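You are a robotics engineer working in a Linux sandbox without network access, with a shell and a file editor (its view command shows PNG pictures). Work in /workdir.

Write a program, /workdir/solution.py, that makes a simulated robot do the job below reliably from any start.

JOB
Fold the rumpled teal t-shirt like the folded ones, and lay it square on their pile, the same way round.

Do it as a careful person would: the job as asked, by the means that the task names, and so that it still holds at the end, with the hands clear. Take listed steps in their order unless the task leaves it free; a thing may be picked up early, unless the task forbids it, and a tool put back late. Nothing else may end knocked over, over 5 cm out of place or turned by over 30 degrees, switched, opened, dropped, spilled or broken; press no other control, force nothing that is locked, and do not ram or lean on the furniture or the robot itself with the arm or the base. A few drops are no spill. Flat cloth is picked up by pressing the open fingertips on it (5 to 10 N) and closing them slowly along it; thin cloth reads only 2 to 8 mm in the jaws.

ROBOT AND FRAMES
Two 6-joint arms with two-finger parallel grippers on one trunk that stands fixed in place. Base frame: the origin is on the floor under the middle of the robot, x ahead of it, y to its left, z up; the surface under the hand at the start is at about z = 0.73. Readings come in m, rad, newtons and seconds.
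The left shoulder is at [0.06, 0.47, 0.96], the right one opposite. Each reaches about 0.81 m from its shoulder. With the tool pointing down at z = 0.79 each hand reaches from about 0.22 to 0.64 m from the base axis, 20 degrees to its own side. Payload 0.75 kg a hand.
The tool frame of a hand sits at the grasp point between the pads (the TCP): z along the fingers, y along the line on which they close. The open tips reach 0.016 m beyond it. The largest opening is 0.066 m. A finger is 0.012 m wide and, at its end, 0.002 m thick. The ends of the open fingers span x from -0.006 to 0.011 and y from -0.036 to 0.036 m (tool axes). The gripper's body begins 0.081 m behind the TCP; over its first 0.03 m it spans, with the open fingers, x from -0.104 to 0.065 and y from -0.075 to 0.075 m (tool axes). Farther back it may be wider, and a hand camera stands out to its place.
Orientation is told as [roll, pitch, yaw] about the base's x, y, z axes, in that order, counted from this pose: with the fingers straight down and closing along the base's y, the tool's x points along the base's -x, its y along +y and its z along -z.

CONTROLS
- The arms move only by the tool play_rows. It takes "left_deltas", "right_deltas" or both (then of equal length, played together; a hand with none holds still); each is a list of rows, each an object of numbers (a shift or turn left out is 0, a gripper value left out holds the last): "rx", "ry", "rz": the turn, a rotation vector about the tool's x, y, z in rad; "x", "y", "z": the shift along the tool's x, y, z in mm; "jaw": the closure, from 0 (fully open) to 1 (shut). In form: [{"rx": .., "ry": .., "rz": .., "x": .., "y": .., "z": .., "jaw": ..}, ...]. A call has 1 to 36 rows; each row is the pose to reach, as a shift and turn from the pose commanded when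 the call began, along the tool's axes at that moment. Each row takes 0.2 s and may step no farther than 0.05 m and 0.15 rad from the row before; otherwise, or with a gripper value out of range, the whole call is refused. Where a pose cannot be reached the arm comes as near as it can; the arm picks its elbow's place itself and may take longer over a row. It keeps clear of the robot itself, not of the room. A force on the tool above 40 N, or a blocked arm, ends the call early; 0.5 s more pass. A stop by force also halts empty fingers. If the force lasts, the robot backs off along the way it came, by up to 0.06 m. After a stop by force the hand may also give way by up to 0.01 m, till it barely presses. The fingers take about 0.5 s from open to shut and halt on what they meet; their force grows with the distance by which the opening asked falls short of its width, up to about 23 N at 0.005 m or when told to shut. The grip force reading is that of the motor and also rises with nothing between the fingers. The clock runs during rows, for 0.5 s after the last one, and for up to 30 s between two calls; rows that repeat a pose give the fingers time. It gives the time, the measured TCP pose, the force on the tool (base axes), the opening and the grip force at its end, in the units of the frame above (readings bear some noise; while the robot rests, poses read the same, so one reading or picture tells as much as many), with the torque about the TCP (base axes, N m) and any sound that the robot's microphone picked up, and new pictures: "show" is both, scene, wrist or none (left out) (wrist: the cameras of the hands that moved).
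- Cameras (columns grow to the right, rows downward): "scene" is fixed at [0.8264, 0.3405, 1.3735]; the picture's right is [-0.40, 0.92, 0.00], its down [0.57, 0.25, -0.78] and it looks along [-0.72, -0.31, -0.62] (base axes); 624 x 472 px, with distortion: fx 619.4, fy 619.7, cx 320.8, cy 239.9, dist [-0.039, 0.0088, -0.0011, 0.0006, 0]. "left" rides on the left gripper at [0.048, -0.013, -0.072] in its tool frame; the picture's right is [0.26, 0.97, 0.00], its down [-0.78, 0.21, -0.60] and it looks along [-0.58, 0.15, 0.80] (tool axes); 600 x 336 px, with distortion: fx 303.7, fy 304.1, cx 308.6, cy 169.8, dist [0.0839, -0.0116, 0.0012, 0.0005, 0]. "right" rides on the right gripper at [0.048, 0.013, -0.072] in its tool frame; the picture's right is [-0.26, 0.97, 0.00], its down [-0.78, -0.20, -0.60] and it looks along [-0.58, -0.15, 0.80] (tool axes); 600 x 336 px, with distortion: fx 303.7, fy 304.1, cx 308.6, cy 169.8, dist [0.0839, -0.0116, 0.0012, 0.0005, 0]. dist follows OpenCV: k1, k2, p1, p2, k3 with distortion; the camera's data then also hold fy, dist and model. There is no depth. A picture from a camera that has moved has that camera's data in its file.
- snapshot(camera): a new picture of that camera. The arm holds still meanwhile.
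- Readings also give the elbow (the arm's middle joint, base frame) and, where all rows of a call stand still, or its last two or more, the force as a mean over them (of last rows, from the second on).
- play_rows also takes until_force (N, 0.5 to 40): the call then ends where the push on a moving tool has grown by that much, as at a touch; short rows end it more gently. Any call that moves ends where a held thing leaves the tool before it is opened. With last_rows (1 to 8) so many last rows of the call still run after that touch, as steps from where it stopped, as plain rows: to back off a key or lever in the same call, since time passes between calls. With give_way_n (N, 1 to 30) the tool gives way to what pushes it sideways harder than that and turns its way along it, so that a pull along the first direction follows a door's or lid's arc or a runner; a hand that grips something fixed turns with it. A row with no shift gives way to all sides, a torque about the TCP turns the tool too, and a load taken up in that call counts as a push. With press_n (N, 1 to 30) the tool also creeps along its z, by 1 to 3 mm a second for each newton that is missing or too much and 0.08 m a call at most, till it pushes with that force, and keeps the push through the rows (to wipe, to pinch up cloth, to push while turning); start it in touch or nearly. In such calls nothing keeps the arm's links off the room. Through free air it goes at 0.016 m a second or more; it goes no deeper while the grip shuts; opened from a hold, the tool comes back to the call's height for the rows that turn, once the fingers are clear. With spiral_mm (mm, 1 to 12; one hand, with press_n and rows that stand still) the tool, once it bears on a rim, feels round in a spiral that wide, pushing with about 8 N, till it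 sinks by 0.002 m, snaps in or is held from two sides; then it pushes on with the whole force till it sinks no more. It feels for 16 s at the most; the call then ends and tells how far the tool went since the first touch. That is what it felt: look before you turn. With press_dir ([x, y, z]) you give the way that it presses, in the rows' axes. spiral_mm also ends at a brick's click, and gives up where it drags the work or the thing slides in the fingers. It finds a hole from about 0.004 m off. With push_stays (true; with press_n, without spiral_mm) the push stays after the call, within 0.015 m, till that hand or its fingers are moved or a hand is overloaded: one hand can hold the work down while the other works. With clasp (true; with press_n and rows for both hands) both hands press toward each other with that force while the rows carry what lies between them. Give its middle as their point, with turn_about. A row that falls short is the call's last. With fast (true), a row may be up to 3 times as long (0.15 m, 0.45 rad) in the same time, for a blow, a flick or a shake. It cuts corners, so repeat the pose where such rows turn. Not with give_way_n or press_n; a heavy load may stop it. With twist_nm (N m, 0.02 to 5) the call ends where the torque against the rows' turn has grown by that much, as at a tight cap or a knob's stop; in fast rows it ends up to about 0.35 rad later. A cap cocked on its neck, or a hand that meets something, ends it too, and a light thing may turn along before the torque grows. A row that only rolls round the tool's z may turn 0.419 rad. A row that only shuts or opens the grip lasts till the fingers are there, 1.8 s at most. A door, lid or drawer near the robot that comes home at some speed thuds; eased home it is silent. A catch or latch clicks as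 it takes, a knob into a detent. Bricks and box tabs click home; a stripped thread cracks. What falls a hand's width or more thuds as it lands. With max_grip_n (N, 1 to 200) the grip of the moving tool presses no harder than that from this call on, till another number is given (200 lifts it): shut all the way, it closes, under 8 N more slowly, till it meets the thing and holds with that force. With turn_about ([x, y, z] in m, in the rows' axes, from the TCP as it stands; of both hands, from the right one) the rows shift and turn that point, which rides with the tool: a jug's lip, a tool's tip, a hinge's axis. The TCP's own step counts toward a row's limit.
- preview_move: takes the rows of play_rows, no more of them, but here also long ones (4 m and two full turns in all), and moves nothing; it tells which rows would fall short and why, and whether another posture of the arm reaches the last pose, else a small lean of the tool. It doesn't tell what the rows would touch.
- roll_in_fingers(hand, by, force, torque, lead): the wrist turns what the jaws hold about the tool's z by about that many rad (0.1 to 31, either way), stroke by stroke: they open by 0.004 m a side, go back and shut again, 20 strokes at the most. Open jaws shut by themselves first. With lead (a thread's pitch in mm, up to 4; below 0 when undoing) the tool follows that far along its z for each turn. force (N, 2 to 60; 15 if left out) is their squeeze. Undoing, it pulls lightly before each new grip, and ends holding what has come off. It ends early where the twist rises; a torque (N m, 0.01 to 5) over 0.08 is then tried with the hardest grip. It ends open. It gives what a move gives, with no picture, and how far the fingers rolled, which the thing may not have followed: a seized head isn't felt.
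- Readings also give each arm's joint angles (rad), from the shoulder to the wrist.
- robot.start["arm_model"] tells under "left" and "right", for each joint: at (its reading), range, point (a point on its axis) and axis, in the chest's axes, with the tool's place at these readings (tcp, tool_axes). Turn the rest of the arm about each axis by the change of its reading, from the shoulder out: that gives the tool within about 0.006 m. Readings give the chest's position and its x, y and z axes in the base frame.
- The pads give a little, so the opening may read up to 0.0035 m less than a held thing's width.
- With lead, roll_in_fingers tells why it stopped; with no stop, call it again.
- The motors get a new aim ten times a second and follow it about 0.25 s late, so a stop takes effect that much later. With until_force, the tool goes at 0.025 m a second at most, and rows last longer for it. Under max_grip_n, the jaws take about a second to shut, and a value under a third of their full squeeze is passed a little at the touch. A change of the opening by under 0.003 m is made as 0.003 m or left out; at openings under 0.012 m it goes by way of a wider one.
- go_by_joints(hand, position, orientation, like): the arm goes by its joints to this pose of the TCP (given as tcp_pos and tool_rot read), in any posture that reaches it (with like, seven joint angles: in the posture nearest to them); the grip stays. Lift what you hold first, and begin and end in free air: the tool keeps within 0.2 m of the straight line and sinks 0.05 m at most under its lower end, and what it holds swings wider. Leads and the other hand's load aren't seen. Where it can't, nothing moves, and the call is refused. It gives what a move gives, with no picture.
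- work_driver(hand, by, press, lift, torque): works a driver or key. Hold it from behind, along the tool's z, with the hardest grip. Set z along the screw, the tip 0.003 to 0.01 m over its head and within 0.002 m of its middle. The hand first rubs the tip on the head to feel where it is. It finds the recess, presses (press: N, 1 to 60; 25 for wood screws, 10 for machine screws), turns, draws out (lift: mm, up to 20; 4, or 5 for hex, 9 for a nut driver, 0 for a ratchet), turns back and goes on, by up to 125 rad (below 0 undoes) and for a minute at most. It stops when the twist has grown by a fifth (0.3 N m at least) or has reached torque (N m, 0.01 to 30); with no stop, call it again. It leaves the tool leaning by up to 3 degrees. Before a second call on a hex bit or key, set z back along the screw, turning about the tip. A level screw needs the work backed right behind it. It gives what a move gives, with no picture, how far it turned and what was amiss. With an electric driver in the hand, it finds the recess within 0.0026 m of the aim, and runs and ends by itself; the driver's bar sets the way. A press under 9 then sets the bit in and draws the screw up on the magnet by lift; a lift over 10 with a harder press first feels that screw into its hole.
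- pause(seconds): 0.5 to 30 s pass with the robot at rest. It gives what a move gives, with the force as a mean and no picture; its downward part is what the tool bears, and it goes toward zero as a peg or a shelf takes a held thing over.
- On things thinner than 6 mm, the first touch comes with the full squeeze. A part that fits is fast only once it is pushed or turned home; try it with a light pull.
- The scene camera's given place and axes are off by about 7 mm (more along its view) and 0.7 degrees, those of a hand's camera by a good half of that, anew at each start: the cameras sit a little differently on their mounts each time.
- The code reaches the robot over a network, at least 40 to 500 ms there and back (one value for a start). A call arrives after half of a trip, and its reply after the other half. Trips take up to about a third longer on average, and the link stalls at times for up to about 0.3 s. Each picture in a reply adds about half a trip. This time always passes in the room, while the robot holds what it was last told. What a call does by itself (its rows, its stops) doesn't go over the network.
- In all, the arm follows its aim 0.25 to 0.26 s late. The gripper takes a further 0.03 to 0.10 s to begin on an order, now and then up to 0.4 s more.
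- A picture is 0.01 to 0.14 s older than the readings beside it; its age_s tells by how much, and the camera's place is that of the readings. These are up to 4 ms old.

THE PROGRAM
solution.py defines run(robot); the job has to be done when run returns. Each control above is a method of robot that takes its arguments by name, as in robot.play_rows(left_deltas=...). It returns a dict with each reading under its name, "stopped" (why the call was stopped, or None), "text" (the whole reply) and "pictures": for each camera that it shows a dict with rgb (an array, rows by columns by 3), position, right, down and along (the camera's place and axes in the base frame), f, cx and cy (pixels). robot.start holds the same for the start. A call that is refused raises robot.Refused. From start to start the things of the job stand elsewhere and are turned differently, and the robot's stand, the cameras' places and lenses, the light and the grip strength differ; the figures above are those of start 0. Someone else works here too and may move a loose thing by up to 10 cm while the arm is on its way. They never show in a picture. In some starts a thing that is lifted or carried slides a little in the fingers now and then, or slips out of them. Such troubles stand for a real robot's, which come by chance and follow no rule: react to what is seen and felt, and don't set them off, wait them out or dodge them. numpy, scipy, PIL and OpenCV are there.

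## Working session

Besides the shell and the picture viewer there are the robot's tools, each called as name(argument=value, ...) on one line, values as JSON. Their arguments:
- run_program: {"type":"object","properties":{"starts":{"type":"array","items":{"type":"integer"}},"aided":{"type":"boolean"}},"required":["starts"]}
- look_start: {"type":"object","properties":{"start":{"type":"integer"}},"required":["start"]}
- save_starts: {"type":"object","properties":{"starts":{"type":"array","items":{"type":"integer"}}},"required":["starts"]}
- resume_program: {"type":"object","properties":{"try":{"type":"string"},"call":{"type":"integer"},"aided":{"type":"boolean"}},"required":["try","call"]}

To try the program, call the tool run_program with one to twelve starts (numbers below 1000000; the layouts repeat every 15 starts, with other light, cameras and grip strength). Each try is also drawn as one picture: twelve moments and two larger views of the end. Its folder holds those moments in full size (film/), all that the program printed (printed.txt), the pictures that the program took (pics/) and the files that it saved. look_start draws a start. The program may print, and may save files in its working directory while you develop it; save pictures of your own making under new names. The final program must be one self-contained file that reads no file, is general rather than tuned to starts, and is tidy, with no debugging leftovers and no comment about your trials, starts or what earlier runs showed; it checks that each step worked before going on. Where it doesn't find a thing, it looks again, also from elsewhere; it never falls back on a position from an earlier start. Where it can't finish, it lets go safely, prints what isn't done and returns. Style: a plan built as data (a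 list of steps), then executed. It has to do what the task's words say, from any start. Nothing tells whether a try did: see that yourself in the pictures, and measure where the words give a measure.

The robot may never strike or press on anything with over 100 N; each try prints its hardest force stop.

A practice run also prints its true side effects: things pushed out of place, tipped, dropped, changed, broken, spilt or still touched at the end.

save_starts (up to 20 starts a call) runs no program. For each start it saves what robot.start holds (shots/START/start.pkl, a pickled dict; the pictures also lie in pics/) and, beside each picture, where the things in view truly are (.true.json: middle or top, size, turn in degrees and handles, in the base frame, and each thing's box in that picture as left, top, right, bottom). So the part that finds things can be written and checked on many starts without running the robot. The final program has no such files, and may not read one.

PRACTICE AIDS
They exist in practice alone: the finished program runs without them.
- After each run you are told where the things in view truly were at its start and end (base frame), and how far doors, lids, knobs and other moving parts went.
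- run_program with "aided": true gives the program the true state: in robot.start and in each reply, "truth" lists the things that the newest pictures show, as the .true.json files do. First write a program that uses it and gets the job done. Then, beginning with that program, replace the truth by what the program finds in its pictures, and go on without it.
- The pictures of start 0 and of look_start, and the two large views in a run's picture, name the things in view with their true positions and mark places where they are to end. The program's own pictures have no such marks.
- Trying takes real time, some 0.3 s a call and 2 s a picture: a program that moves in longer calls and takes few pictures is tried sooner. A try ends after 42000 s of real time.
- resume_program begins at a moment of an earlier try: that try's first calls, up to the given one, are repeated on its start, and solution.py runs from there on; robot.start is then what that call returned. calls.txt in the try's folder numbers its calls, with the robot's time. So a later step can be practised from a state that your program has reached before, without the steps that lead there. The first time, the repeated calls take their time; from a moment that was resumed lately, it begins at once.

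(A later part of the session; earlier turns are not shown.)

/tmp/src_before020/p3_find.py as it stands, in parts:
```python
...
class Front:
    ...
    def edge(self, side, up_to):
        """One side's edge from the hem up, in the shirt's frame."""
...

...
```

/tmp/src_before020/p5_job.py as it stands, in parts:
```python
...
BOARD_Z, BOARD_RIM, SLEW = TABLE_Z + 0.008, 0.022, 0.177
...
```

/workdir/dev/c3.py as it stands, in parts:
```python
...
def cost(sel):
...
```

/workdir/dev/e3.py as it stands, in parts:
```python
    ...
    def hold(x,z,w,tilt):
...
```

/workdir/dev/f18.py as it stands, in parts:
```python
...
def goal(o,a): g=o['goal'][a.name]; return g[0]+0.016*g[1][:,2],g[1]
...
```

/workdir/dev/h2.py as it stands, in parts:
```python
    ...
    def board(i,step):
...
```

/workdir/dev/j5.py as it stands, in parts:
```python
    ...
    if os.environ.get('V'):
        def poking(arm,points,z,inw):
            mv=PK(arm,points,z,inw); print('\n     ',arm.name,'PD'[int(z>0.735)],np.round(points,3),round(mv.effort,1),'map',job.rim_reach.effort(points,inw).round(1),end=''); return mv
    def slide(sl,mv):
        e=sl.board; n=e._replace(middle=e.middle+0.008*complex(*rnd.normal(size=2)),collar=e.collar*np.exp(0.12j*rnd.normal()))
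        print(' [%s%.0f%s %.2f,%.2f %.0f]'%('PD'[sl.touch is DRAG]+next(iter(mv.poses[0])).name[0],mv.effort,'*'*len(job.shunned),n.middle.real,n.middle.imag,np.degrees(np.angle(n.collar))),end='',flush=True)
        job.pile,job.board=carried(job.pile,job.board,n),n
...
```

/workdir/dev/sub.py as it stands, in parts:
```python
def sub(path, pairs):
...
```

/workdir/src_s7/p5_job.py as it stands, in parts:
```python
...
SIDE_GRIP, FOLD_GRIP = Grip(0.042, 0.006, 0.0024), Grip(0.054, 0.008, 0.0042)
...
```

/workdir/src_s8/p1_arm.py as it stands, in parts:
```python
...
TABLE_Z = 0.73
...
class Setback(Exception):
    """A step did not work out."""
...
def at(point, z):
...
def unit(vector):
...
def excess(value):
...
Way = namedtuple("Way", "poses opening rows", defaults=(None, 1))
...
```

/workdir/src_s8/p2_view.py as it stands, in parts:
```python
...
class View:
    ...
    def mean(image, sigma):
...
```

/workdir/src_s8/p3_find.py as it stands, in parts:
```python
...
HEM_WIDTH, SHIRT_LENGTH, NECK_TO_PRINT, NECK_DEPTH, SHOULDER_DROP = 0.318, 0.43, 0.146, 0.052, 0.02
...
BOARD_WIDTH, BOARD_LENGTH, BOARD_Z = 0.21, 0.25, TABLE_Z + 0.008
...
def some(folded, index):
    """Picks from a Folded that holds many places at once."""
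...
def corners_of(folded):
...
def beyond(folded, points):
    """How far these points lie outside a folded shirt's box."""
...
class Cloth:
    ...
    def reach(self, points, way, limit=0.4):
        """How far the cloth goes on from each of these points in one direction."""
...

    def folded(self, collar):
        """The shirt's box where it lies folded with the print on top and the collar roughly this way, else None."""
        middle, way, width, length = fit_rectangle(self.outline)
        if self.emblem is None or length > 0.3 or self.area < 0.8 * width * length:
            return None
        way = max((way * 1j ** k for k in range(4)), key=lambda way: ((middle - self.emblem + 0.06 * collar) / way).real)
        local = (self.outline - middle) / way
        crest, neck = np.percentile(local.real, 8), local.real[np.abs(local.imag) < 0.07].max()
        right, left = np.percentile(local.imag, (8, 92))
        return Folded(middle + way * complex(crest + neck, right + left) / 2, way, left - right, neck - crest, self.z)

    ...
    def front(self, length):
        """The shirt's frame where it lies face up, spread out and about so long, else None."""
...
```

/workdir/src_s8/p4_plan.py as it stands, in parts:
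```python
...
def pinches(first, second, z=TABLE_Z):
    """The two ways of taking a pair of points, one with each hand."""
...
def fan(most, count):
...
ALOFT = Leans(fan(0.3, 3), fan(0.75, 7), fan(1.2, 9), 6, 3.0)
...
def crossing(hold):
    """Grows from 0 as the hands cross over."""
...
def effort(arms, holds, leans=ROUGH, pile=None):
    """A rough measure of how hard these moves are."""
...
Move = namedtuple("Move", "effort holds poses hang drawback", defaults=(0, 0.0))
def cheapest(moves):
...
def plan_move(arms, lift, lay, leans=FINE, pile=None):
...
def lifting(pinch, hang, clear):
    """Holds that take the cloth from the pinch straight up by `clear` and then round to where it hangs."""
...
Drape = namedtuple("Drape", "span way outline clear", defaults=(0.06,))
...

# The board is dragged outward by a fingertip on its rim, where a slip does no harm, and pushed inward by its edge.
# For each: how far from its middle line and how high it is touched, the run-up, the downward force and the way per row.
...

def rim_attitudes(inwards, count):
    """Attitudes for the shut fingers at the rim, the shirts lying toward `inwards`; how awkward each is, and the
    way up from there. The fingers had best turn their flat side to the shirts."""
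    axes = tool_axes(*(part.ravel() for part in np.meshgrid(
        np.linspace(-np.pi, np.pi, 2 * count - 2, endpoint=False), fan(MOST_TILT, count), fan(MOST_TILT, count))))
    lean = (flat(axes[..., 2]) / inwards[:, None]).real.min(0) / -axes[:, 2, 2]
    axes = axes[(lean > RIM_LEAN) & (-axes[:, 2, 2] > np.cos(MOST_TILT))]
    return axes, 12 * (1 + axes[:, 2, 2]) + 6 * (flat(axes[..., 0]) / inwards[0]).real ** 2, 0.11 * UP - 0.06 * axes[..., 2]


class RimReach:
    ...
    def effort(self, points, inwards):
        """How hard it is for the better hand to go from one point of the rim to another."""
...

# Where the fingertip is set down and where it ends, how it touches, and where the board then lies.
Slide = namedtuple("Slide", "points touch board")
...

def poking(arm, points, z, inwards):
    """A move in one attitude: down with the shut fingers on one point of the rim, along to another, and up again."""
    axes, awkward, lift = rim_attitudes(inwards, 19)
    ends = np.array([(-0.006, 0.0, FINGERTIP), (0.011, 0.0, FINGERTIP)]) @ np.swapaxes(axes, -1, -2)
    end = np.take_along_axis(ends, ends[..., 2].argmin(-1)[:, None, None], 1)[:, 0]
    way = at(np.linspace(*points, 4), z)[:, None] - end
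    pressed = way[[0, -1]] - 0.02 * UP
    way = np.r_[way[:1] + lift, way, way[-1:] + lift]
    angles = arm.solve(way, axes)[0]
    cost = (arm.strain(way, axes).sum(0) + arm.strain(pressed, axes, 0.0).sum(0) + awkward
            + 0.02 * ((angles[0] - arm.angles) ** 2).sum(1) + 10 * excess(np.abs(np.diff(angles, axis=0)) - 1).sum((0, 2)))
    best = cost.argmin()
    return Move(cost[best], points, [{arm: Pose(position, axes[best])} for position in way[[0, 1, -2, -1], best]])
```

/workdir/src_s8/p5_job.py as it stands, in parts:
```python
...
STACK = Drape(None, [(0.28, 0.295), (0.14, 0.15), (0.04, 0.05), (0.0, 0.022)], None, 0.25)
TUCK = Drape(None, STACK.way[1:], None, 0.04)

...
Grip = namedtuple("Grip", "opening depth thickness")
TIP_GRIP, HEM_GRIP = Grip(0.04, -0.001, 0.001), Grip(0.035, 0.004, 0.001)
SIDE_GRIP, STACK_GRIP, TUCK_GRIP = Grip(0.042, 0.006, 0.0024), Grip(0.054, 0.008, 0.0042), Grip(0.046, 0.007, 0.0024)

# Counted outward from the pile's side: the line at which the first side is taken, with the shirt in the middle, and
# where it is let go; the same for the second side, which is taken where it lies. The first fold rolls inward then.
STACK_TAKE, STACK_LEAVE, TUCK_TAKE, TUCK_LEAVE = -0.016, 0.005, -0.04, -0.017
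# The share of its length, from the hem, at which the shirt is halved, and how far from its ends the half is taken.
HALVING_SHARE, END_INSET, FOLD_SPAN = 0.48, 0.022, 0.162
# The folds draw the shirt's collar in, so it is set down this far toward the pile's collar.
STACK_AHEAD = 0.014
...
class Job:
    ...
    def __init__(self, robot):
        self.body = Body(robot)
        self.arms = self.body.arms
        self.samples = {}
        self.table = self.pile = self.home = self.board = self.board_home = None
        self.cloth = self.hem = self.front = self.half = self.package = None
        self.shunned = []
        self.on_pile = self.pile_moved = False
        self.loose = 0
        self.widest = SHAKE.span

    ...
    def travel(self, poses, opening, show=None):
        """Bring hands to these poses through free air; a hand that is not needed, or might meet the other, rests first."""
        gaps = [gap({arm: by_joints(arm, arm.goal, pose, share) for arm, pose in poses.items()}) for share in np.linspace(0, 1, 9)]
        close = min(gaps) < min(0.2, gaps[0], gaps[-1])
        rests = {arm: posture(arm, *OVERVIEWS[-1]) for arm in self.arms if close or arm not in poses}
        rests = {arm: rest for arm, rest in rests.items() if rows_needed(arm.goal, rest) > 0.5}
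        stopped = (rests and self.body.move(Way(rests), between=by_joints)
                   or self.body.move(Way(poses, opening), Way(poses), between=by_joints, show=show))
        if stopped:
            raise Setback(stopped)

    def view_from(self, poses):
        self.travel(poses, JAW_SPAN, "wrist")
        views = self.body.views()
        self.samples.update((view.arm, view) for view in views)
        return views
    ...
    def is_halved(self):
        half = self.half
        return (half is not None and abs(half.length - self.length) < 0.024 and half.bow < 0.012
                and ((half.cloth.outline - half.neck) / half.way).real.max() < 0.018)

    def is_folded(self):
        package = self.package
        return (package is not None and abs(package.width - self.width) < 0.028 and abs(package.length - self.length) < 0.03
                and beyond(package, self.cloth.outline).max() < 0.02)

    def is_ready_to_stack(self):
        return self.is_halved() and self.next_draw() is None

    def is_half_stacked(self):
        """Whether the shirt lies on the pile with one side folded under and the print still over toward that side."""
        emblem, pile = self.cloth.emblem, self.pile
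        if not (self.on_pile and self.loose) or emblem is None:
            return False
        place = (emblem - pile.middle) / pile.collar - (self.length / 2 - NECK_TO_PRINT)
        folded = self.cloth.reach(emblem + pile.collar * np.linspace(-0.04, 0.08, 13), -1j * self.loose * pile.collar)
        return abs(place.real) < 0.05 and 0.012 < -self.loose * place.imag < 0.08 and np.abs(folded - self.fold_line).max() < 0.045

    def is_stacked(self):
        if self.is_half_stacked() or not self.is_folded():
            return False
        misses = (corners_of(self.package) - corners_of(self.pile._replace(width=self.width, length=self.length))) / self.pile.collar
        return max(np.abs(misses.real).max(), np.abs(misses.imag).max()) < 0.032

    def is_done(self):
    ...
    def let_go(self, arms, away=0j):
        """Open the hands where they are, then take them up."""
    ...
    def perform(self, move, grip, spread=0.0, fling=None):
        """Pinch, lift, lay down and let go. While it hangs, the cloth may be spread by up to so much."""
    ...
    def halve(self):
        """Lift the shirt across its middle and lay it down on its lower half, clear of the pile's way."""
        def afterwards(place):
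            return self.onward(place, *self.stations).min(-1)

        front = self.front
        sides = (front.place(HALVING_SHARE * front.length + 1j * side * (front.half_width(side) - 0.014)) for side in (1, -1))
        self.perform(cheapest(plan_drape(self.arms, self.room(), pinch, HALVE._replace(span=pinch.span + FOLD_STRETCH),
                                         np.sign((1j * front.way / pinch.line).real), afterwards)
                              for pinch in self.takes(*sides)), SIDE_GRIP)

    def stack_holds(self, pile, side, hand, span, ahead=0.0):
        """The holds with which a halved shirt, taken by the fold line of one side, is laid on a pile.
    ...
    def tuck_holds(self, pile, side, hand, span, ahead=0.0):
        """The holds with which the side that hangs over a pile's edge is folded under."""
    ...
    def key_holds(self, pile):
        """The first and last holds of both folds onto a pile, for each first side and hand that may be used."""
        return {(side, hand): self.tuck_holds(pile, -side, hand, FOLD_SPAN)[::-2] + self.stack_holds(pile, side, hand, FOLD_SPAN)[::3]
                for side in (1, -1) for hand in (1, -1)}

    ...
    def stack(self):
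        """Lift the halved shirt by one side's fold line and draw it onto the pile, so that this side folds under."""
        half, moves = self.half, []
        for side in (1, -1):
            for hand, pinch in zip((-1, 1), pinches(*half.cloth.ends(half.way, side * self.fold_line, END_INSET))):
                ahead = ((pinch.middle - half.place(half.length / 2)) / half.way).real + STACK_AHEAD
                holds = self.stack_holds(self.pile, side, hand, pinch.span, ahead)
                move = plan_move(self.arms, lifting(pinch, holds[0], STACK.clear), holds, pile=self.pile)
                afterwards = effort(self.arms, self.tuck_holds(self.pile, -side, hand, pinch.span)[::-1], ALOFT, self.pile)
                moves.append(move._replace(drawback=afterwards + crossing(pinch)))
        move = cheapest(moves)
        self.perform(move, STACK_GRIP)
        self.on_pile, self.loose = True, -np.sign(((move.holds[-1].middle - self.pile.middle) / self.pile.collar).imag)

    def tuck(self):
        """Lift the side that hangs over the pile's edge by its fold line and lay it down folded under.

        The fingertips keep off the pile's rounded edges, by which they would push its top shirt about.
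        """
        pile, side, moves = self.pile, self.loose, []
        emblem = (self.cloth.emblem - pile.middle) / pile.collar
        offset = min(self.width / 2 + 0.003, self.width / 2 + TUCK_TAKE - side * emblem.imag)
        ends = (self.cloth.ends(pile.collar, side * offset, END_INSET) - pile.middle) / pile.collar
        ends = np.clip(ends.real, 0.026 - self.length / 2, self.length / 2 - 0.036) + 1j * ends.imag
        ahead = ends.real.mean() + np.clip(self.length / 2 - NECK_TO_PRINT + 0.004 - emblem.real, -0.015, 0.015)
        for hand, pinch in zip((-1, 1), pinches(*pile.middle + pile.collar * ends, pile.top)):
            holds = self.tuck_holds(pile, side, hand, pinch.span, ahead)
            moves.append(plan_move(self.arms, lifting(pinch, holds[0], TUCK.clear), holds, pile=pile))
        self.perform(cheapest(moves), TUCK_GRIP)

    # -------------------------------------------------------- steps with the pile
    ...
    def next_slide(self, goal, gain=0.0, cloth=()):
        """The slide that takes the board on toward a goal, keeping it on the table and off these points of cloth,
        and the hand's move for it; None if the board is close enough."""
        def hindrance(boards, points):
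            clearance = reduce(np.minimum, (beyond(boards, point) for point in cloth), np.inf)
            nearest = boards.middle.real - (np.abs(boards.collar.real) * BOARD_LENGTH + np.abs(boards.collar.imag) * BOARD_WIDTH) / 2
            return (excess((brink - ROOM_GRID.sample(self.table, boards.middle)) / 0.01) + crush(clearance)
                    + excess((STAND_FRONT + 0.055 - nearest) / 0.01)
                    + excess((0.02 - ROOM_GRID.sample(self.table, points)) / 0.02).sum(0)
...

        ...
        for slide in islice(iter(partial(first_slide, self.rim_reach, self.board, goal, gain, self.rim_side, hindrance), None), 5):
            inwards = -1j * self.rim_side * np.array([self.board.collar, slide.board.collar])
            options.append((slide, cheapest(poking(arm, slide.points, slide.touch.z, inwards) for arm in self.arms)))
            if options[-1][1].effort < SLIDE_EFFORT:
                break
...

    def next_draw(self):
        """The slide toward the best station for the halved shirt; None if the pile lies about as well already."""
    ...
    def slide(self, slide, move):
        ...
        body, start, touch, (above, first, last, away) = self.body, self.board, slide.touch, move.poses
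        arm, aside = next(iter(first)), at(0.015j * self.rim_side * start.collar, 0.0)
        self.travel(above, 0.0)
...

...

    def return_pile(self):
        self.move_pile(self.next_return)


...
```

```bash
cd /workdir; sed -n '/return_pile/,$p' runs/037_start149/notes.txt | cut -c1-150; cat dev/sub.py; cat dev/g1.sh
```

```text
return_pile
    pile (0.393-0.247j) -44 b[0.397, -0.246]-135 o[0.39, -0.247]-134
    [137] slide Dr5 sh0 (-0.1+0.091j) (0.119-0.009j) -> (0.433-0.328j) -59
    pile (0.431-0.325j) -58 b[0.436, -0.32]-148 o[0.429, -0.322]-147
    [147] slide Dr6 sh2 (-0.033+0.091j) (-0.137-0.011j) -> (0.392-0.238j) -38
    pile (0.376-0.243j) -48 b[0.383, -0.235]-139 o[0.374, -0.239]-137
    [155] slide Dr6 sh2 (-0.1+0.091j) (0.137-0.011j) -> (0.419-0.331j) -65
    pile (0.418-0.33j) -62 b[0.426, -0.32]-152 o[0.416, -0.327]-152
    [164] slide Dr3 sh2 (-0.1+0.091j) (0.067-0.005j) -> (0.431-0.368j) -69
    pile (0.419-0.362j) -70 b[0.43, -0.359]-161 o[0.419, -0.364]-161
    [172] slide Dr5 sh2 (0.067+0.091j) (-0.137+0.008j) -> (0.39-0.283j) -50
    pile (0.392-0.286j) -58 b[0.401, -0.278]-148 o[0.392, -0.286]-148
    [180] slide Dr3 sh2 (-0.1+0.091j) (0.171-0.014j) -> (0.425-0.403j) -79
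    pile (0.421-0.394j) -76 b[0.434, -0.39]-166 o[0.422, -0.395]-166
    [188] slide Dr2 sh2 (0.033+0.091j) (-0.171-0.014j) -> (0.388-0.29j) -48
    pile (0.383-0.275j) -64 b[0.392, -0.267]-154 o[0.381, -0.274]-154
    [196] slide Dr2 sh2 (-0.1+0.091j) (0.171-0.014j) -> (0.402-0.395j) -86
    pile (0.398-0.385j) -84 b[0.411, -0.382]-172 o[0.399, -0.385]-172
    [204] slide Dr1 sh2 (0.033+0.091j) (-0.119-0.009j) -> (0.385-0.312j) -62
    pile (0.379-0.309j) -72 b[0.389, -0.301]-163 o[0.378, -0.306]-163
    [212] slide Dr1 sh2 (-0.1+0.091j) (0.154-0.012j) -> (0.383-0.417j) -92
    pile (0.378-0.407j) -88 b[0.391, -0.404]-179 o[0.379, -0.406]-179
    [220] slide Dr2 sh2 (0.1+0.091j) (0.134+0.027j) -> (0.434-0.515j) -100
    pile (0.437-0.499j) -104 b[0.449, -0.499]166 o[0.436, -0.497]166
    [228] slide Dr2 sh2 (-0.1+0.091j) (0.084-0.007j) -> (0.412-0.552j) -113
    pile (0.413-0.537j) -113 b[0.422, -0.54]157 o[0.409, -0.537]157
  [238] 32min A 0.041 pkg 0.193x0.225 out 0.005 off (0.02-0.016j) 0.10
return_pile
    pile (0.418-0.531j) -114 b[0.422, -0.54]157 o[0.409, -0.537]157
    [242] slide Pr10 sh2 (-0.098+0.118j) (-0.032-0.144j) -> (0.343-0.517j) -92
    pile (0.334-0.51j) -92 b[0.343, -0.518]180 o[0.331, -0.519]179
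    [252] slide Dr9 sh2 (0.1+0.091j) (-0.109+0.133j) -> (0.427-0.476j) -63
    pile (0.419-0.473j) -67 b[0.433, -0.477]-155 o[0.423, -0.483]-155
    [260] slide Dr5 sh2 (0.067+0.091j) (-0.153+0.078j) -> (0.439-0.378j) -36
    pile (0.427-0.366j) -49 b[0.442, -0.363]-137 o[0.433, -0.372]-137
    [268] slide Pr1 sh2 (-0.102+0.118j) (0.04-0.179j) -> (0.399-0.494j) -28
    pile (0.413-0.486j) -17 b[0.429, -0.483]-104 o[0.426, -0.492]-106
    [277] slide Pr1 sh2 (-0.099+0.118j) (-0.014-0.13j) -> (0.424-0.561j) 3
    pile (0.424-0.567j) 4 b[0.44, -0.561]-82 o[0.442, -0.569]-85
  [287] 37min A 0.040 pkg 0.195x0.213 out 0.005 off (0.017-0.02j) 0.10
tuck
    cost 8321.0+0.0 [0.42-0.51j 0.41-0.49j] [-176. -176.]
  setback: the hands cannot do that from here
  [290] 37min A 0.040 pkg 0.196x0.214 out 0.004 off (0.017-0.02j) 0.09
fetch
FETCH FROM PILE
TIME
{'centre': [0.439, -0.583, 0.79], 'corners': [[0.33, -0.505, 0.797], [0.354, -0.696, 0.786], [0.563, -0.652, 0.78], [0.527, -0.466, 0.793]], 'top_z': 
def sub(path, pairs):
    s=open('/workdir/src/'+path).read()
    for a,b in pairs:
        assert s.count(a)==1,(path,a,s.count(a))
        s=s.replace(a,b)
    open('/workdir/src/'+path,'w').write(s)
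cd /workdir
(OUT=a python dev/g1.py $1 $2 $3 $4 > /tmp/a.txt 2>&1 &  OUT=b python dev/g1.py $5 $6 $7 $8 > /tmp/b.txt 2>&1; wait); cat /tmp/a.txt /tmp/b.txt | grep -v "^   BAD" | cut -c1-600; python -c "
import cv2,numpy as np
cv2.imwrite('/workdir/viz/a.png',np.vstack([cv2.imread('/workdir/viz/a.png'),cv2.imread('/workdir/viz/b.png')]))"
```

```bash
cd /workdir; ls runs/037_start137 runs/037_start137/film; K=1 python dev/j3.py 037_start135,037_start137,037_start139,037_start140,037_start144,037_start149 420 3 2>&1 | tail; cat dev/j3.py
```

```text
runs/037_start137:
calls.txt
film
film.png
log
notes.txt
pics
printed.txt
solution.py
state.pkl
trace.txt

runs/037_start137/film:
00_0s.png
01_18s.png
02_78s.png
03_105s.png
04_146s.png
05_194s.png
06_244s.png
07_290s.png
08_363s.png
09_427s.png
10_533s.png
11_596s.png
# last look of each run, collar up in the TRUE frame of the orange shirt, with true corners; RUNS [size cols] [raw]
exec(open('/workdir/dev/f0.py').read())
import re
def tile(r,log,views,i,N,raw=False):
    tr={x['name']:x for o in log[:i+1] for x in o.get('truth',[])}; O,T=tr['folded orange t-shirt'],tr['small teal t-shirt']
    P=Folded(complex(*O['centre'][:2]),np.exp(1j*np.radians(O['yaw']+90)),0.189,0.229,0.78); V=views(*range(i-2,i+1))[-3:]
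    t=Tile(V,P.middle,0.17*1.45,0.797,int(N*1.45),''); t.line(box(P),(0,0,255),True); n=t.n
    for d in (-0.025,0.025): t.line(box(P._replace(width=P.width+2*d,length=P.length+2*d)),(200,200,200),True)
    t.dot(np.array([complex(*p[:2]) for p in T['corners']]),(0,0,0),3); t.dot(complex(*T['neck'][:2]),(255,0,0),3); t.dot(np.array([complex(*p[:2]) for p in T['own_corners']]),(255,0,255),2)
    C=Cloth(V,0.798); t.line(C.outline,(255,255,255),True); L=(C.outline-P.middle)/P.collar*1000
    M=cv2.getRotationMatrix2D((n/2,n/2),-np.degrees(np.angle(P.collar)),1); M[:,2]-=(n-N)/2
    im=cv2.warpAffine(t.im,M,(N,N)); cv2.putText(im,f'{r[14:17]}_{r.split("start")[1]} [{i}] top {T["top_z"]}',(5,18),0,0.5,(255,255,255),2)
    e=(L.real.min()+114.5,L.real.max()-114.5,L.imag.min()+94.5,L.imag.max()-94.5)
    cv2.putText(im,'hem %.0f neck %.0f R %.0f L %.0f'%(-e[0],e[1],-e[2],e[3]),(5,N-8),0,0.5,(255,255,255),2)
    return [im]+([cv2.resize(np.ascontiguousarray(v.rgb[:,132:468,::-1]),(N,N),interpolation=cv2.INTER_CUBIC) for v in V] if raw else [])
if __name__=='__main__':
    T=[]; N=int(sys.argv[2]); which=[int(k) for k in os.environ.get('K','-1').split(',')]
    for r in [r for p in sys.argv[1].split(',') for r in runs(p)]:
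        log,arms,views=load(r); marks=[int(m[1]) for l in open(r+'/notes.txt') for m in [re.match(r'\s+\[(\d+)\] \d+min(.*(pkg|off).*)',l)] if m]
        for k in which:
            if -len(marks)<=k<len(marks): T+=tile(r,log,views,marks[k],N,len(sys.argv)>4)
    sheet(T,int(sys.argv[3]))
```

View /workdir/viz/a.png

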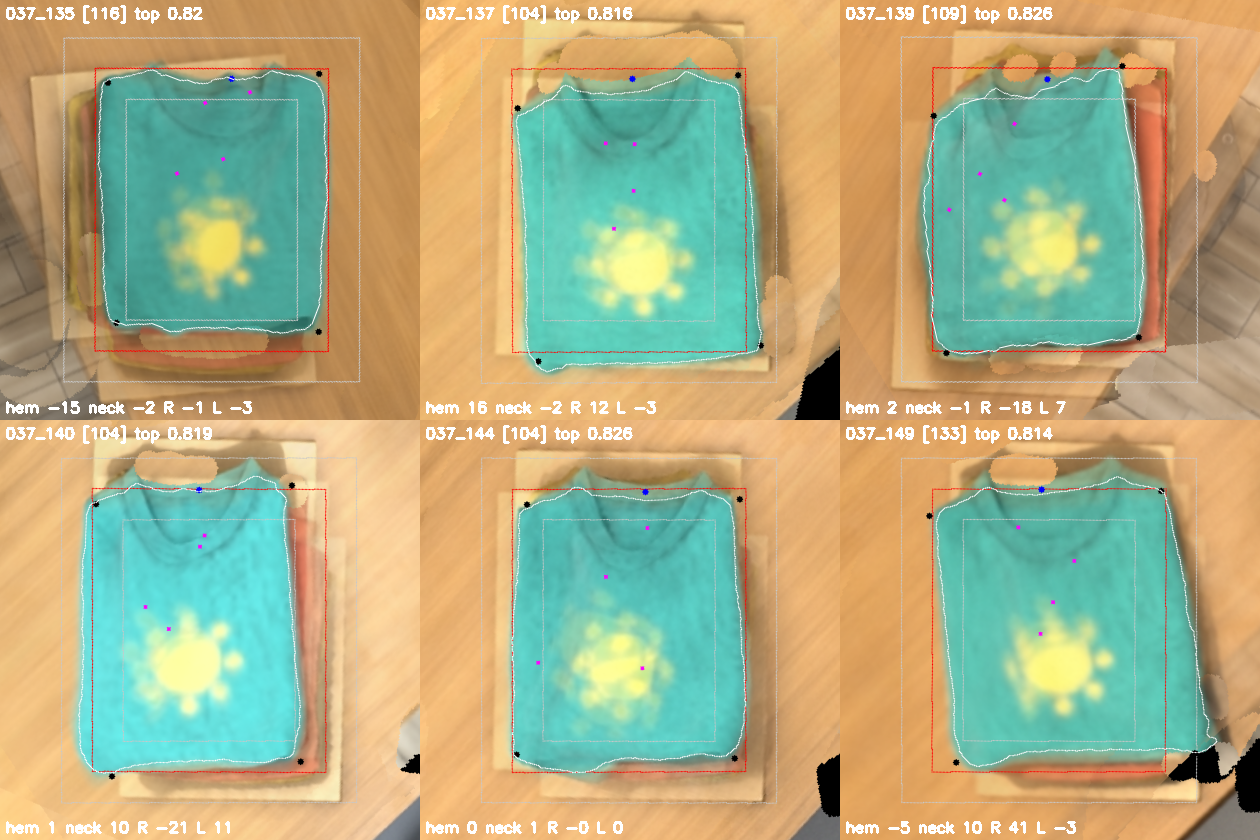

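```bash
cd /workdir; cat > /tmp/e1.py <<'E'
exec(open('/workdir/dev/sub.py').read())
s=open('/workdir/src/p4_plan.py').read()
a=s.index("# The board is dragged outward"); b=s.index("def rim_attitudes")
s=s[:a]+'''# The board is dragged outward by a fingertip on its rim, where a slip does no harm, and pushed inward by an edge.
# For each: how far beyond the edge and how high it is touched, the run-up, the downward force, the way per row, the
# bearings from straight inward, how well the board follows along the edge, and how readily it turns (see `strokes`).
Touch = namedtuple("Touch", "margin z run_up force step bearings follows turns")
PUSH_CONE = 0.5
DRAG = Touch(-0.014, BOARD_Z, 0.0, 12, 0.028, np.pi + fan(1.65, 25), 0.93, (28, 19))
PUSH = Touch(0.002, TABLE_Z, 0.011, 5, 0.016, fan(PUSH_CONE, 9), 0.75, (32, 12))
# How far from its corners the board is touched, and how far from its middle its friction acts.
CORNER_GAP, GYRATION = 0.025, 0.14
# A finger on the rim leans away from the shirts by at least this slope; tilted too far, its tip has no hold.
RIM_LEAN, MOST_TILT = 0.38, 0.68


def strokes(touch, outward):
    """Straight slides by one edge of the board, in the board's frame.

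    For each: where the fingertip is set down and where it ends, the way to the shirts, how the board shifts and
    turns, and what speaks against it. A stroke across the edge turns the board the more, the nearer to a corner
    it acts; a stroke along the edge turns it less.
    """
    depth, extent = (BOARD_WIDTH / 2, BOARD_LENGTH / 2) if outward.imag else (BOARD_LENGTH / 2, BOARD_WIDTH / 2)
    places, lengths, bearings = (part.ravel() for part in np.meshgrid(
        fan(extent - CORNER_GAP, 7), np.linspace(0.02, 0.16, 9), touch.bearings))
    spots, ways, frame = places + 1j * (depth + touch.margin), -1j * np.exp(1j * bearings), -1j * outward
    followed, slants = lengths * (touch.follows * ways.real + 1j * ways.imag), 1
    for _ in range(4):
        step = followed / slants / 4
        slants = slants * np.exp(1j * (touch.turns[0] * spots.real * step.imag - touch.turns[1] * spots.imag * step.real))
    glancing = (touch is PUSH) * excess((np.abs(bearings - np.angle(slants)) - PUSH_CONE) / 0.12)
    return np.array([frame * (spots - touch.run_up * ways), frame * (spots + (lengths + 0.012) * ways), -outward + 0 * spots,
                     frame * (spots * (1 - slants) + followed), slants, glancing])


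def slide_length(board, goal, side):
    """About how far the board has to be slid, by the rim on one side, to come to a goal; turning it may take a detour."""
    slant = np.angle(goal.collar / board.collar)
    shift = (goal.middle - board.middle) / (board.collar * np.exp(0.5j * slant))
    twist = GYRATION ** 2 * slant + side * shift.real * BOARD_WIDTH / 3
    return np.hypot(shift.real, np.maximum(np.abs(shift.imag), np.abs(twist) / (BOARD_LENGTH / 2 - CORNER_GAP)))


'''+s[b:]
a=s.index("# Where the fingertip is set down and where it ends, how it touches"); b=s.index("def poking")
s=s[:a]+'''# Where the fingertip is set down and where it ends, the way to the shirts at each, how it touches, and where the board then lies.
Slide = namedtuple("Slide", "points inwards touch board")


def first_slide(reach, board, goal, gain, side, hindrance):
    """Search for the fewest straight slides that bring the board close to a goal.

    Returns the first of them, or None if the board is close enough. Getting there is worth at least `gain` slides.
    `hindrance` tells what speaks against places of the board and of the fingertip.
    """
    def distance(boards):
        return (np.abs(boards.middle - goal.middle) / 0.012) ** 2 + (np.angle(boards.collar / goal.collar) / 0.13) ** 2

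    def miss(boards):
        return distance(boards) * max(1, gain / (distance(board) + 0.5))

    drags = strokes(DRAG, 1j * side)
    downs, ups, inward, shifts, slants, glancing = np.hstack([drags] + [strokes(PUSH, edge) for edge in (1j * side, 1, -1)])
    boards, costs, best, slides, firsts = some(board, [0]), np.zeros(1), (miss(board) - 1, None), None, None
    for _ in range(8):
        before, stroke = np.divmod(np.arange(len(costs) * len(shifts)), len(shifts))
        starts = some(boards, before)
        ends = starts._replace(middle=starts.middle + starts.collar * shifts[stroke], collar=starts.collar * slants[stroke])
        points = starts.middle + starts.collar * np.array([downs[stroke], ups[stroke]])
        inwards = inward[stroke] * np.array([starts.collar, ends.collar])
        to_go = slide_length(ends, goal, side)
        costs = costs[before] + 0.5 + 4 * to_go + 0.4 * reach.effort(points, inwards) + hindrance(ends, points) + glancing[stroke].real
        slides, firsts = (slides, firsts[before]) if slides else ((points, inwards, ends), stroke)
        totals = costs + miss(ends)
        if totals.min() < best[0]:
            best = (totals.min(), firsts[totals.argmin()])
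        order = np.argsort(costs + 12 * to_go)
        cells = np.round(ends.middle[order] / 0.025) + 100 * np.round(np.angle(ends.collar[order]) / 0.1)
        kept = order[np.sort(np.unique(cells, return_index=True)[1])[:40]]
        boards, costs, firsts = some(ends, kept), costs[kept], firsts[kept]
        if costs.min() > best[0]:
            break
    (points, inwards, ends), first = slides, best[1]
    if first is None:
        return None
    return Slide(points[:, first], inwards[:, first], DRAG if first < drags.shape[1] else PUSH, some(ends, first))


'''+s[b:]
open('/workdir/src/p4_plan.py','w').write(s)
sub('p4_plan.py',[('''def poking(arm, points, z, inwards):
    """A move in one attitude: down with the shut fingers on one point of the rim, along to another, and up again."""
    axes, awkward, lift = rim_attitudes(inwards, 19)''','''def poking(arm, slide):
    """A move in one attitude: down with the shut fingers on the slide's first point, along to its last, and up again."""
    axes, awkward, lift = rim_attitudes(slide.inwards, 19)'''),
("at(np.linspace(*points, 4), z)[:, None] - end","at(np.linspace(*slide.points, 4), slide.touch.z)[:, None] - end"),
("return Move(cost[best], points, [","return Move(cost[best], slide.points, [")])
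sub('p5_job.py',[('''            inwards = -1j * self.rim_side * np.array([self.board.collar, slide.board.collar])
            options.append((slide, cheapest(poking(arm, slide.points, slide.touch.z, inwards) for arm in self.arms)))''',
'''            options.append((slide, cheapest(poking(arm, slide) for arm in self.arms)))'''),
("at(0.015j * self.rim_side * start.collar, 0.0)","at(-0.015 * slide.inwards[0], 0.0)")])
E
python /tmp/e1.py; sed -i 's/def poking(arm,points,z,inw):/def poking(arm,sl):/; s/mv=PK(arm,points,z,inw);/points,z,inw=sl.points,sl.touch.z,sl.inwards; mv=PK(arm,sl);/' dev/j5.py; sed -i "s/'PD'\[sl.touch is DRAG\]+/('D' if sl.touch is DRAG else 'P' if abs((sl.inwards[0]\/job.board.collar).imag)>0.5 else 'E')+/" dev/j5.py
(time python dev/j5.py 037_start149:0.393-0.247j:-44 037_start139:0.415-0.156j:-14 037_start135:0.556-0.133j:112 > /tmp/a.txt 2>&1 & python dev/j5.py 037_start137:0.383-0.222j:-41 037_start140:0.416-0.207j:-43 037_start144:0.408-0.203j:-48 > /tmp/b.txt 2>&1; wait); cat /tmp/a.txt /tmp/b.txt
```

```text
037_start149:0.393-0.247j:-44 [Er1 0.46,-0.39 -49] [Pr1 0.40,-0.47 -10] [Pr1 0.42,-0.56 4]True
037_start139:0.415-0.156j:-14 [Pl7 0.47,-0.23 -1] [Er1 0.60,-0.27 3] [Er1 0.71,-0.27 13] [Pr2 0.79,-0.33 40]True
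037_start135:0.556-0.133j:112 [Pr1 0.67,-0.19 85] [Pr2 0.73,-0.23 83] [Dr1 0.68,-0.18 63] [Pr2 0.73,-0.24 57] [Er1 0.76,-0.23 57]True
037_start137:0.383-0.222j:-41 [Er1 0.46,-0.36 -46] [Pr2 0.40,-0.44 -7] [Pr1 0.38,-0.50 0]True
037_start140:0.416-0.207j:-43 [Er1 0.44,-0.35 -63] [Er1 0.48,-0.43 -41] [Pr1 0.45,-0.50 -15] [Dr1 0.38,-0.46 1] [Pr1 0.39,-0.52 3]True
037_start144:0.408-0.203j:-48 [Er1 0.44,-0.34 -59] [Er1 0.47,-0.43 -42] [Pr1 0.44,-0.48 -20] [Dr1 0.38,-0.46 -14] [Pr1 0.38,-0.51 -1]True
real	0m13.432s
user	0m11.862s
sys	0m1.536s
```

```bash
cd /workdir; cat > /tmp/e2.py <<'E'
exec(open('/workdir/dev/sub.py').read())
sub('p5_job.py',[
('TUCK = Drape(None, STACK.way[1:], None, 0.04)','TUCK = Drape(None, [(0.108, 0.155), (0.108, 0.155), (0.04, 0.05), (0.0, 0.022)], None, 0.06)'),
('''# The share of its length, from the hem, at which the shirt is halved, and how far from its ends the half is taken.
HALVING_SHARE, END_INSET, FOLD_SPAN = 0.48, 0.022, 0.162''','''# How far from its ends the halved shirt is taken, the span that results, and how much shorter the side folds make it.
END_INSET, FOLD_SPAN, SHRINKAGE = 0.022, 0.162, 0.01'''),
('''        self.on_pile = self.pile_moved = False
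''','''        self.on_pile = self.tucked = self.pile_moved = False
'''),
('abs(half.length - self.length) < 0.024 and half.bow','abs(half.length - SHRINKAGE - self.length) < 0.02 and half.bow'),
('front.place(HALVING_SHARE * front.length + 1j','front.place(front.length - self.length + 1j'),
('''    def is_folded(self):
        package = self.package
        return (package is not None and abs(package.width - self.width) < 0.028 and abs(package.length - self.length) < 0.03
                and beyond(package, self.cloth.outline).max() < 0.02)

    def is_ready_to_stack(self):
        return self.is_halved() and self.next_draw() is None

    def is_half_stacked(self):
        """Whether the shirt lies on the pile with one side folded under and the print still over toward that side."""
        emblem, pile = self.cloth.emblem, self.pile
        if not (self.on_pile and self.loose) or emblem is None:
            return False
        place = (emblem - pile.middle) / pile.collar - (self.length / 2 - NECK_TO_PRINT)
        folded = self.cloth.reach(emblem + pile.collar * np.linspace(-0.04, 0.08, 13), -1j * self.loose * pile.collar)
        return abs(place.real) < 0.05 and 0.012 < -self.loose * place.imag < 0.08 and np.abs(folded - self.fold_line).max() < 0.045

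    def is_stacked(self):
        if self.is_half_stacked() or not self.is_folded():
            return False
        misses = (corners_of(self.package) - corners_of(self.pile._replace(width=self.width, length=self.length))) / self.pile.collar
        return max(np.abs(misses.real).max(), np.abs(misses.imag).max()) < 0.032
''','''    def print_miss(self):
        """How far the print lies from its place on the pile: toward the collar + i * toward the pile's left."""
        return (self.cloth.emblem - self.pile.middle) / self.pile.collar - (self.length / 2 - NECK_TO_PRINT)

    def corner_misses(self):
        """The same for the folded shirt's corners, those of the collar's end first."""
        return (corners_of(self.package) - corners_of(self.pile._replace(width=self.width, length=self.length))) / self.pile.collar

    def is_on_top(self):
        """Whether the shirt lies on the pile, within reach of both hands, with the print about in its place."""
        return self.on_pile and self.loose and self.cloth.emblem is not None and abs(self.print_miss()) < 0.08

    def is_ready_to_stack(self):
        return self.is_on_top() or (self.is_halved() and self.next_draw() is None)

    def is_half_stacked(self):
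        """Whether the shirt lies on the pile with one side folded under and the print still over toward that side."""
        if not self.is_on_top():
            return False
        miss, collar = self.print_miss(), self.pile.collar
        folded = self.cloth.reach(self.cloth.emblem + collar * np.linspace(-0.04, 0.08, 13), -1j * self.loose * collar)
        return (abs(miss.real) < 0.05 and -self.loose * miss.imag > (0.02 if self.tucked else -0.01)
                and np.abs(folded - self.fold_line).max() < 0.045)

    def is_stacked(self):
        package = self.package
        if package is None or not self.tucked:
            return False
        misses = self.corner_misses()
        return (abs(package.width - self.width) < 0.028 and abs(package.length - self.length) < 0.03
                and beyond(package, self.cloth.outline).max() < 0.02
                and max(np.abs(misses.real).max(), np.abs(misses.imag).max()) < 0.032 + 0.01 * (not self.loose))
'''),
('''        if stopped:
            self.body.move(Way(poses[-1]))
        self.let_go(poses[0], 0.015 * unit(last.middle - move.holds[-2].middle))
''','''        if stopped:
            self.body.move(Way(poses[-1]))
        slipped = any(arm.width < 0.0008 for arm in poses[0])
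        self.let_go(poses[0], 0.015 * unit(last.middle - move.holds[-2].middle))
        if slipped:
            raise Setback("the shirt slipped out")
'''),
('''        return {(side, hand): self.tuck_holds(pile, -side, hand, FOLD_SPAN)[::-2] +''','''        return {(side, hand): self.tuck_holds(pile, -side, hand, FOLD_SPAN)[::-3] +'''),
('''        """Lift the halved shirt by one side's fold line and draw it onto the pile, so that this side folds under."""
        half, moves = self.half, []
        for side in (1, -1):
            for hand, pinch in zip((-1, 1), pinches(*half.cloth.ends(half.way, side * self.fold_line, END_INSET))):
                ahead = ((pinch.middle - half.place(half.length / 2)) / half.way).real + STACK_AHEAD
                holds = self.stack_holds(self.pile, side, hand, pinch.span, ahead)
                move = plan_move(self.arms, lifting(pinch, holds[0], STACK.clear), holds, pile=self.pile)
                afterwards = effort(self.arms, self.tuck_holds(self.pile, -side, hand, pinch.span)[::-1], ALOFT, self.pile)
                moves.append(move._replace(drawback=afterwards + crossing(pinch)))
        move = cheapest(moves)
        self.perform(move, STACK_GRIP)
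        self.on_pile, self.loose = True, -np.sign(((move.holds[-1].middle - self.pile.middle) / self.pile.collar).imag)
''','''        """Lift the halved shirt by one side's fold line and draw it onto the pile, so that this side folds under.

        A shirt that lies badly on the pile is lifted by the same fold again; the other side then falls open.
        """
        pile, half, moves = self.pile, self.half, []
        for side in [-self.loose] if self.on_pile else (1, -1):
            if self.on_pile:
                ends = self.cloth.fold_ends(pile.collar, side, END_INSET)
                middle, way, floor = self.cloth.emblem + pile.collar * (NECK_TO_PRINT - self.length / 2), pile.collar, pile.top
            else:
                ends = half.cloth.ends(half.way, side * self.fold_line, END_INSET)
                middle, way, floor = half.place(half.length / 2), half.way, TABLE_Z
            for hand, pinch in zip((-1, 1), pinches(*ends, floor)):
                holds = self.stack_holds(pile, side, hand, pinch.span, ((pinch.middle - middle) / way).real + STACK_AHEAD)
                move = plan_move(self.arms, lifting(pinch, holds[0], STACK.clear), holds, pile=pile)
                afterwards = effort(self.arms, self.tuck_holds(pile, -side, hand, pinch.span)[::-1], ALOFT, pile)
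                moves.append(move._replace(drawback=afterwards + crossing(pinch)))
        move = cheapest(moves)
        try:
            self.perform(move, FOLD_GRIP if self.on_pile else STACK_GRIP)
        finally:
            self.on_pile, self.tucked = True, False
            self.loose = -np.sign(((move.holds[-1].middle - pile.middle) / pile.collar).imag)
'''),
('''        self.perform(cheapest(moves), TUCK_GRIP)
''','''        self.tucked = False
        self.perform(cheapest(moves), TUCK_GRIP)
        self.tucked = True

    def square_up(self):
        """Draw each end of the folded shirt over the pile's, by the corner that lies further in."""
        package, pile = self.package, self.pile
        misses = self.corner_misses().reshape(2, 2).mean(1)
        ends = package.middle + package.collar * (np.array([package.length / 2 - 0.04, 0.03 - package.length / 2])
                                                  - 1j * np.sign(misses.imag) * (package.width / 2 - 0.04))
        goals = ends - SQUARING_GAIN * pile.collar * misses
        self.perform(cheapest(plan_move(self.arms, [pinch, pinch._replace(z=pile.top + 0.03)], [goal, goal._replace(z=pile.top + 0.022)], pile=pile)
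                              for pinch, goal in zip(pinches(*ends, pile.top), pinches(*goals, pile.top + 0.03))), TUCK_GRIP)
'''),
('''    def return_pile(self):
''','''    def return_pile(self):
        self.loose = 0
'''),
('TUCK_GRIP = Grip(0.042, 0.006, 0.0024), Grip(0.054, 0.008, 0.0042), Grip(0.046, 0.007, 0.0024)\n','TUCK_GRIP = Grip(0.042, 0.006, 0.0024), Grip(0.054, 0.008, 0.0042), Grip(0.046, 0.007, 0.0024)\nFOLD_GRIP = Grip(0.054, -0.005, 0.0048)\nSQUARING_GAIN = 1.4\n'),
])
sub('p3_find.py',[('''    def folded(self, collar):''','''    def fold_ends(self, way, side, inset):
        """Two points just inside the fold on one side of the shirt, near its ends."""
        ends = self.ends(way, side * 0.06, inset + 0.004) - 0.04j * side * way
        return ends + 1j * side * way * (self.reach(ends + way * np.array([0.01, -0.02]), 1j * side * way) - 0.018)

    def folded(self, collar):''')])
E
python /tmp/e2.py; grep -n "tuck_holds(" src/p5_job.py; cat dev/g1.py | head -80
```

```text
406:    def tuck_holds(self, pile, side, hand, span, ahead=0.0):
413:        return {(side, hand): self.tuck_holds(pile, -side, hand, FOLD_SPAN)[::-3] + self.stack_holds(pile, side, hand, FOLD_SPAN)[::3]
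449:                afterwards = effort(self.arms, self.tuck_holds(pile, -side, hand, pinch.span)[::-1], ALOFT, pile)
470:            holds = self.tuck_holds(pile, side, hand, pinch.span, ahead)
# synthetic pipeline through the planner
exec(open('/workdir/dev/f0.py').read())
sys.path.insert(0,'/workdir/dev'); from dry import Fake
def synth(poly,emblem=None,z=0.735):
    c=Cloth.__new__(Cloth); g=CLOTH_GRID; i=(np.array(poly)-g.low)/g.cell
    m=cv2.fillPoly(np.zeros(g.shape,np.uint8),[np.round(np.stack([i.imag,i.real],1)).astype(np.int32)],1)>0
    c.mask=m; c.area=m.sum()*4e-6; c.whole=True; c.middle=g.points[m].mean(); c.depth=g.depth(m); c.outline=evenly(g.place_of(outline_of(m))); c.emblem=emblem; c.z=z
    return c
Cloth.has_moved=lambda s,v:False
def shirt(hem,way,cut=0):
    h=np.array([cut+0.159j,0.29+0.159j,0.27+0.21j,0.34+0.24j,0.395+0.15j,0.43+0.055j,0.42])-cut
    return hem+way*np.r_[h,h.conj()[::-1]]
T=[]; FS=first_slide
if os.environ.get('SL'): SLANTS=np.radians(eval(os.environ['SL']))
R=[r for r in runs('011') if len(sys.argv)<2 or r[-3:] in sys.argv[1:]]
for r in R:
    log,arms,views=load(r); S=state(r); V=views(4,5,6)
    f=Fake(globals(),log[0]); job=Job(f); job.table=S['table']; job.pile=job.home=Folded(*S['pile']); job.board=job.board_home=Folded(job.pile.middle+job.pile.collar*(0.005+0.005j),job.pile.collar,0.21,0.25,0.738); job.views_from(OVERVIEWS[-1:])
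    for a in job.arms: a.walls=far_edges(job.table)
    job.cloth=Cloth(V,0.75); t0=time.time(); job.rim_reach; print('rim %.0fs '%(time.time()-t0),end='')
    t=Tile(V,0.52-0.08j,0.52,0.73,380,r[-3:]); t.line(ROOM_GRID.place_of(outline_of(job.room()>0)),(255,255,255),True)
    M=[]; P=job.perform
    def perform(move,*a,**k): M.append(move); print('  %.1f+%.0f'%(move.effort,move.drawback),'(%.0fs)'%(time.time()-t0),end=''); P(move._replace(effort=0),*a,**k); job.views_from(OVERVIEWS)
    job.perform=perform; print(r[-3:],'eff %.1f'%job.pinch_effort(*job.cloth.tips(0.024),LOOSE),end='')
    def frame():
        h,p=M[-1].holds[-1],M[-1].holds[-2]; return h.middle,unit(p.middle-h.middle),h.line
    def setf(hem,way,cut=0,col=(0,0,255)):
        p=shirt(hem,way,cut); job.cloth=synth(p,hem+way*(0.284-cut)); t.line(p,col,True); return Front(job.cloth,hem+way*(0.43-cut),way)
    if not job.is_at_hand():
        t0=time.time(); tips=job.cloth.tips(0.024); job.fetch(); a,b=M[-1].holds[0].middle,M[-1].holds[-1].middle; t.line([a,b],(0,255,255)); o=max(tips,key=lambda p:abs(p-a))
        if abs(o-b)>0.44: o=b+0.44*unit(o-b)
        job.cloth=synth([b,(o+b)/2+0.2j*(o-b),o,(o+b)/2-0.2j*(o-b)])
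    t0=time.time(); job.shake_out(); m,a,l=frame(); t.line(m+a*np.array([0.22j,-0.22j,0.25-0.16j,0.25+0.16j]),(0,0,0),True)
    job.hem=m+a*np.array([0.25-0.159j,0.25+0.159j]); job.cloth.emblem=None
    t0=time.time(); job.lay_flat(); m,a,l=frame(); job.front=setf(m,a)
    t0=time.time(); job.halve(); m,a,l=frame(); job.half=setf(m-0.02*a,a,0.2,(0,255,0)); t.dot([flat(tip_of(x,M[-1].holds[-1])) for x in job.arms],(0,255,0))
    rnd=np.random.default_rng(1); SL=job.slide; last=[None]
    def slide(sl,mv):
        e=sl.board
        last[0]=e._replace(middle=e.middle+0.004*complex(*rnd.normal(size=2)),collar=e.collar*np.exp(0.04j*rnd.normal())); t.line(mv.holds,(255,0,255) if job.on_pile else (255,255,0))
        print(' [%s%.0f%s %.2f,%.2f %.0f]'%('PD'[sl.touch is DRAG]+next(iter(mv.poses[0])).name[0],mv.effort,'*'*len(job.shunned),e.middle.real,e.middle.imag,np.degrees(np.angle(e.collar))),end=''); job.shunned.clear(); SL(sl,mv)
    def measure(near):
        if last[0]: job.pile,job.board=carried(job.pile,job.board,last[0]),last[0]
        job.views_from(OVERVIEWS[-1:])
    NS=job.next_slide
    def ns(goal,gain=0,cloth=()):
        if gain: print(' <%.0f %.2f,%.2f %.0f>'%(gain,goal.middle.real,goal.middle.imag,np.degrees(np.angle(goal.collar))),end='')
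        return NS(goal,gain,cloth)
    job.next_slide=ns
    job.slide=slide; job.measure_pile=measure; print('\n    ',end='')
    job.draw_pile(); st=job.pile; t.line(box(st),(0,128,255),True); t.line([st.middle,st.middle+0.1*st.collar],(0,128,255))
    print(' clear %.3f'%beyond(st,job.cloth.outline).min(),end='')
    t0=time.time(); job.stack()
    for arm,col in zip(job.arms,((255,0,0),(0,0,255))): t.dot([flat(tip_of(arm,M[-1].holds[k])) for k in (0,-1)],col)
    h=M[-1].holds[-1]; side=int(np.sign(((h.middle-st.middle)/st.collar).imag)); job.loose=-side
    job.cloth=synth(shirt(st.middle+st.collar*(-0.116+0.038j*side),st.collar,0.2),st.middle+st.collar*(-0.03+0.038j*side)); job.on_pile=True; t0=time.time(); job.tuck()
    print('\n    ',end=''); job.return_pile(); print(' home',job.is_pile_home(),'%.3f'%abs(job.board.middle-job.board_home.middle),end=''); print('  bad',f.bad,'t',round(f.t),'mem',__import__('resource').getrusage(0).ru_maxrss//1024,flush=True); T.append(t)
sheet(T,4,os.environ.get('OUT','a'))
```

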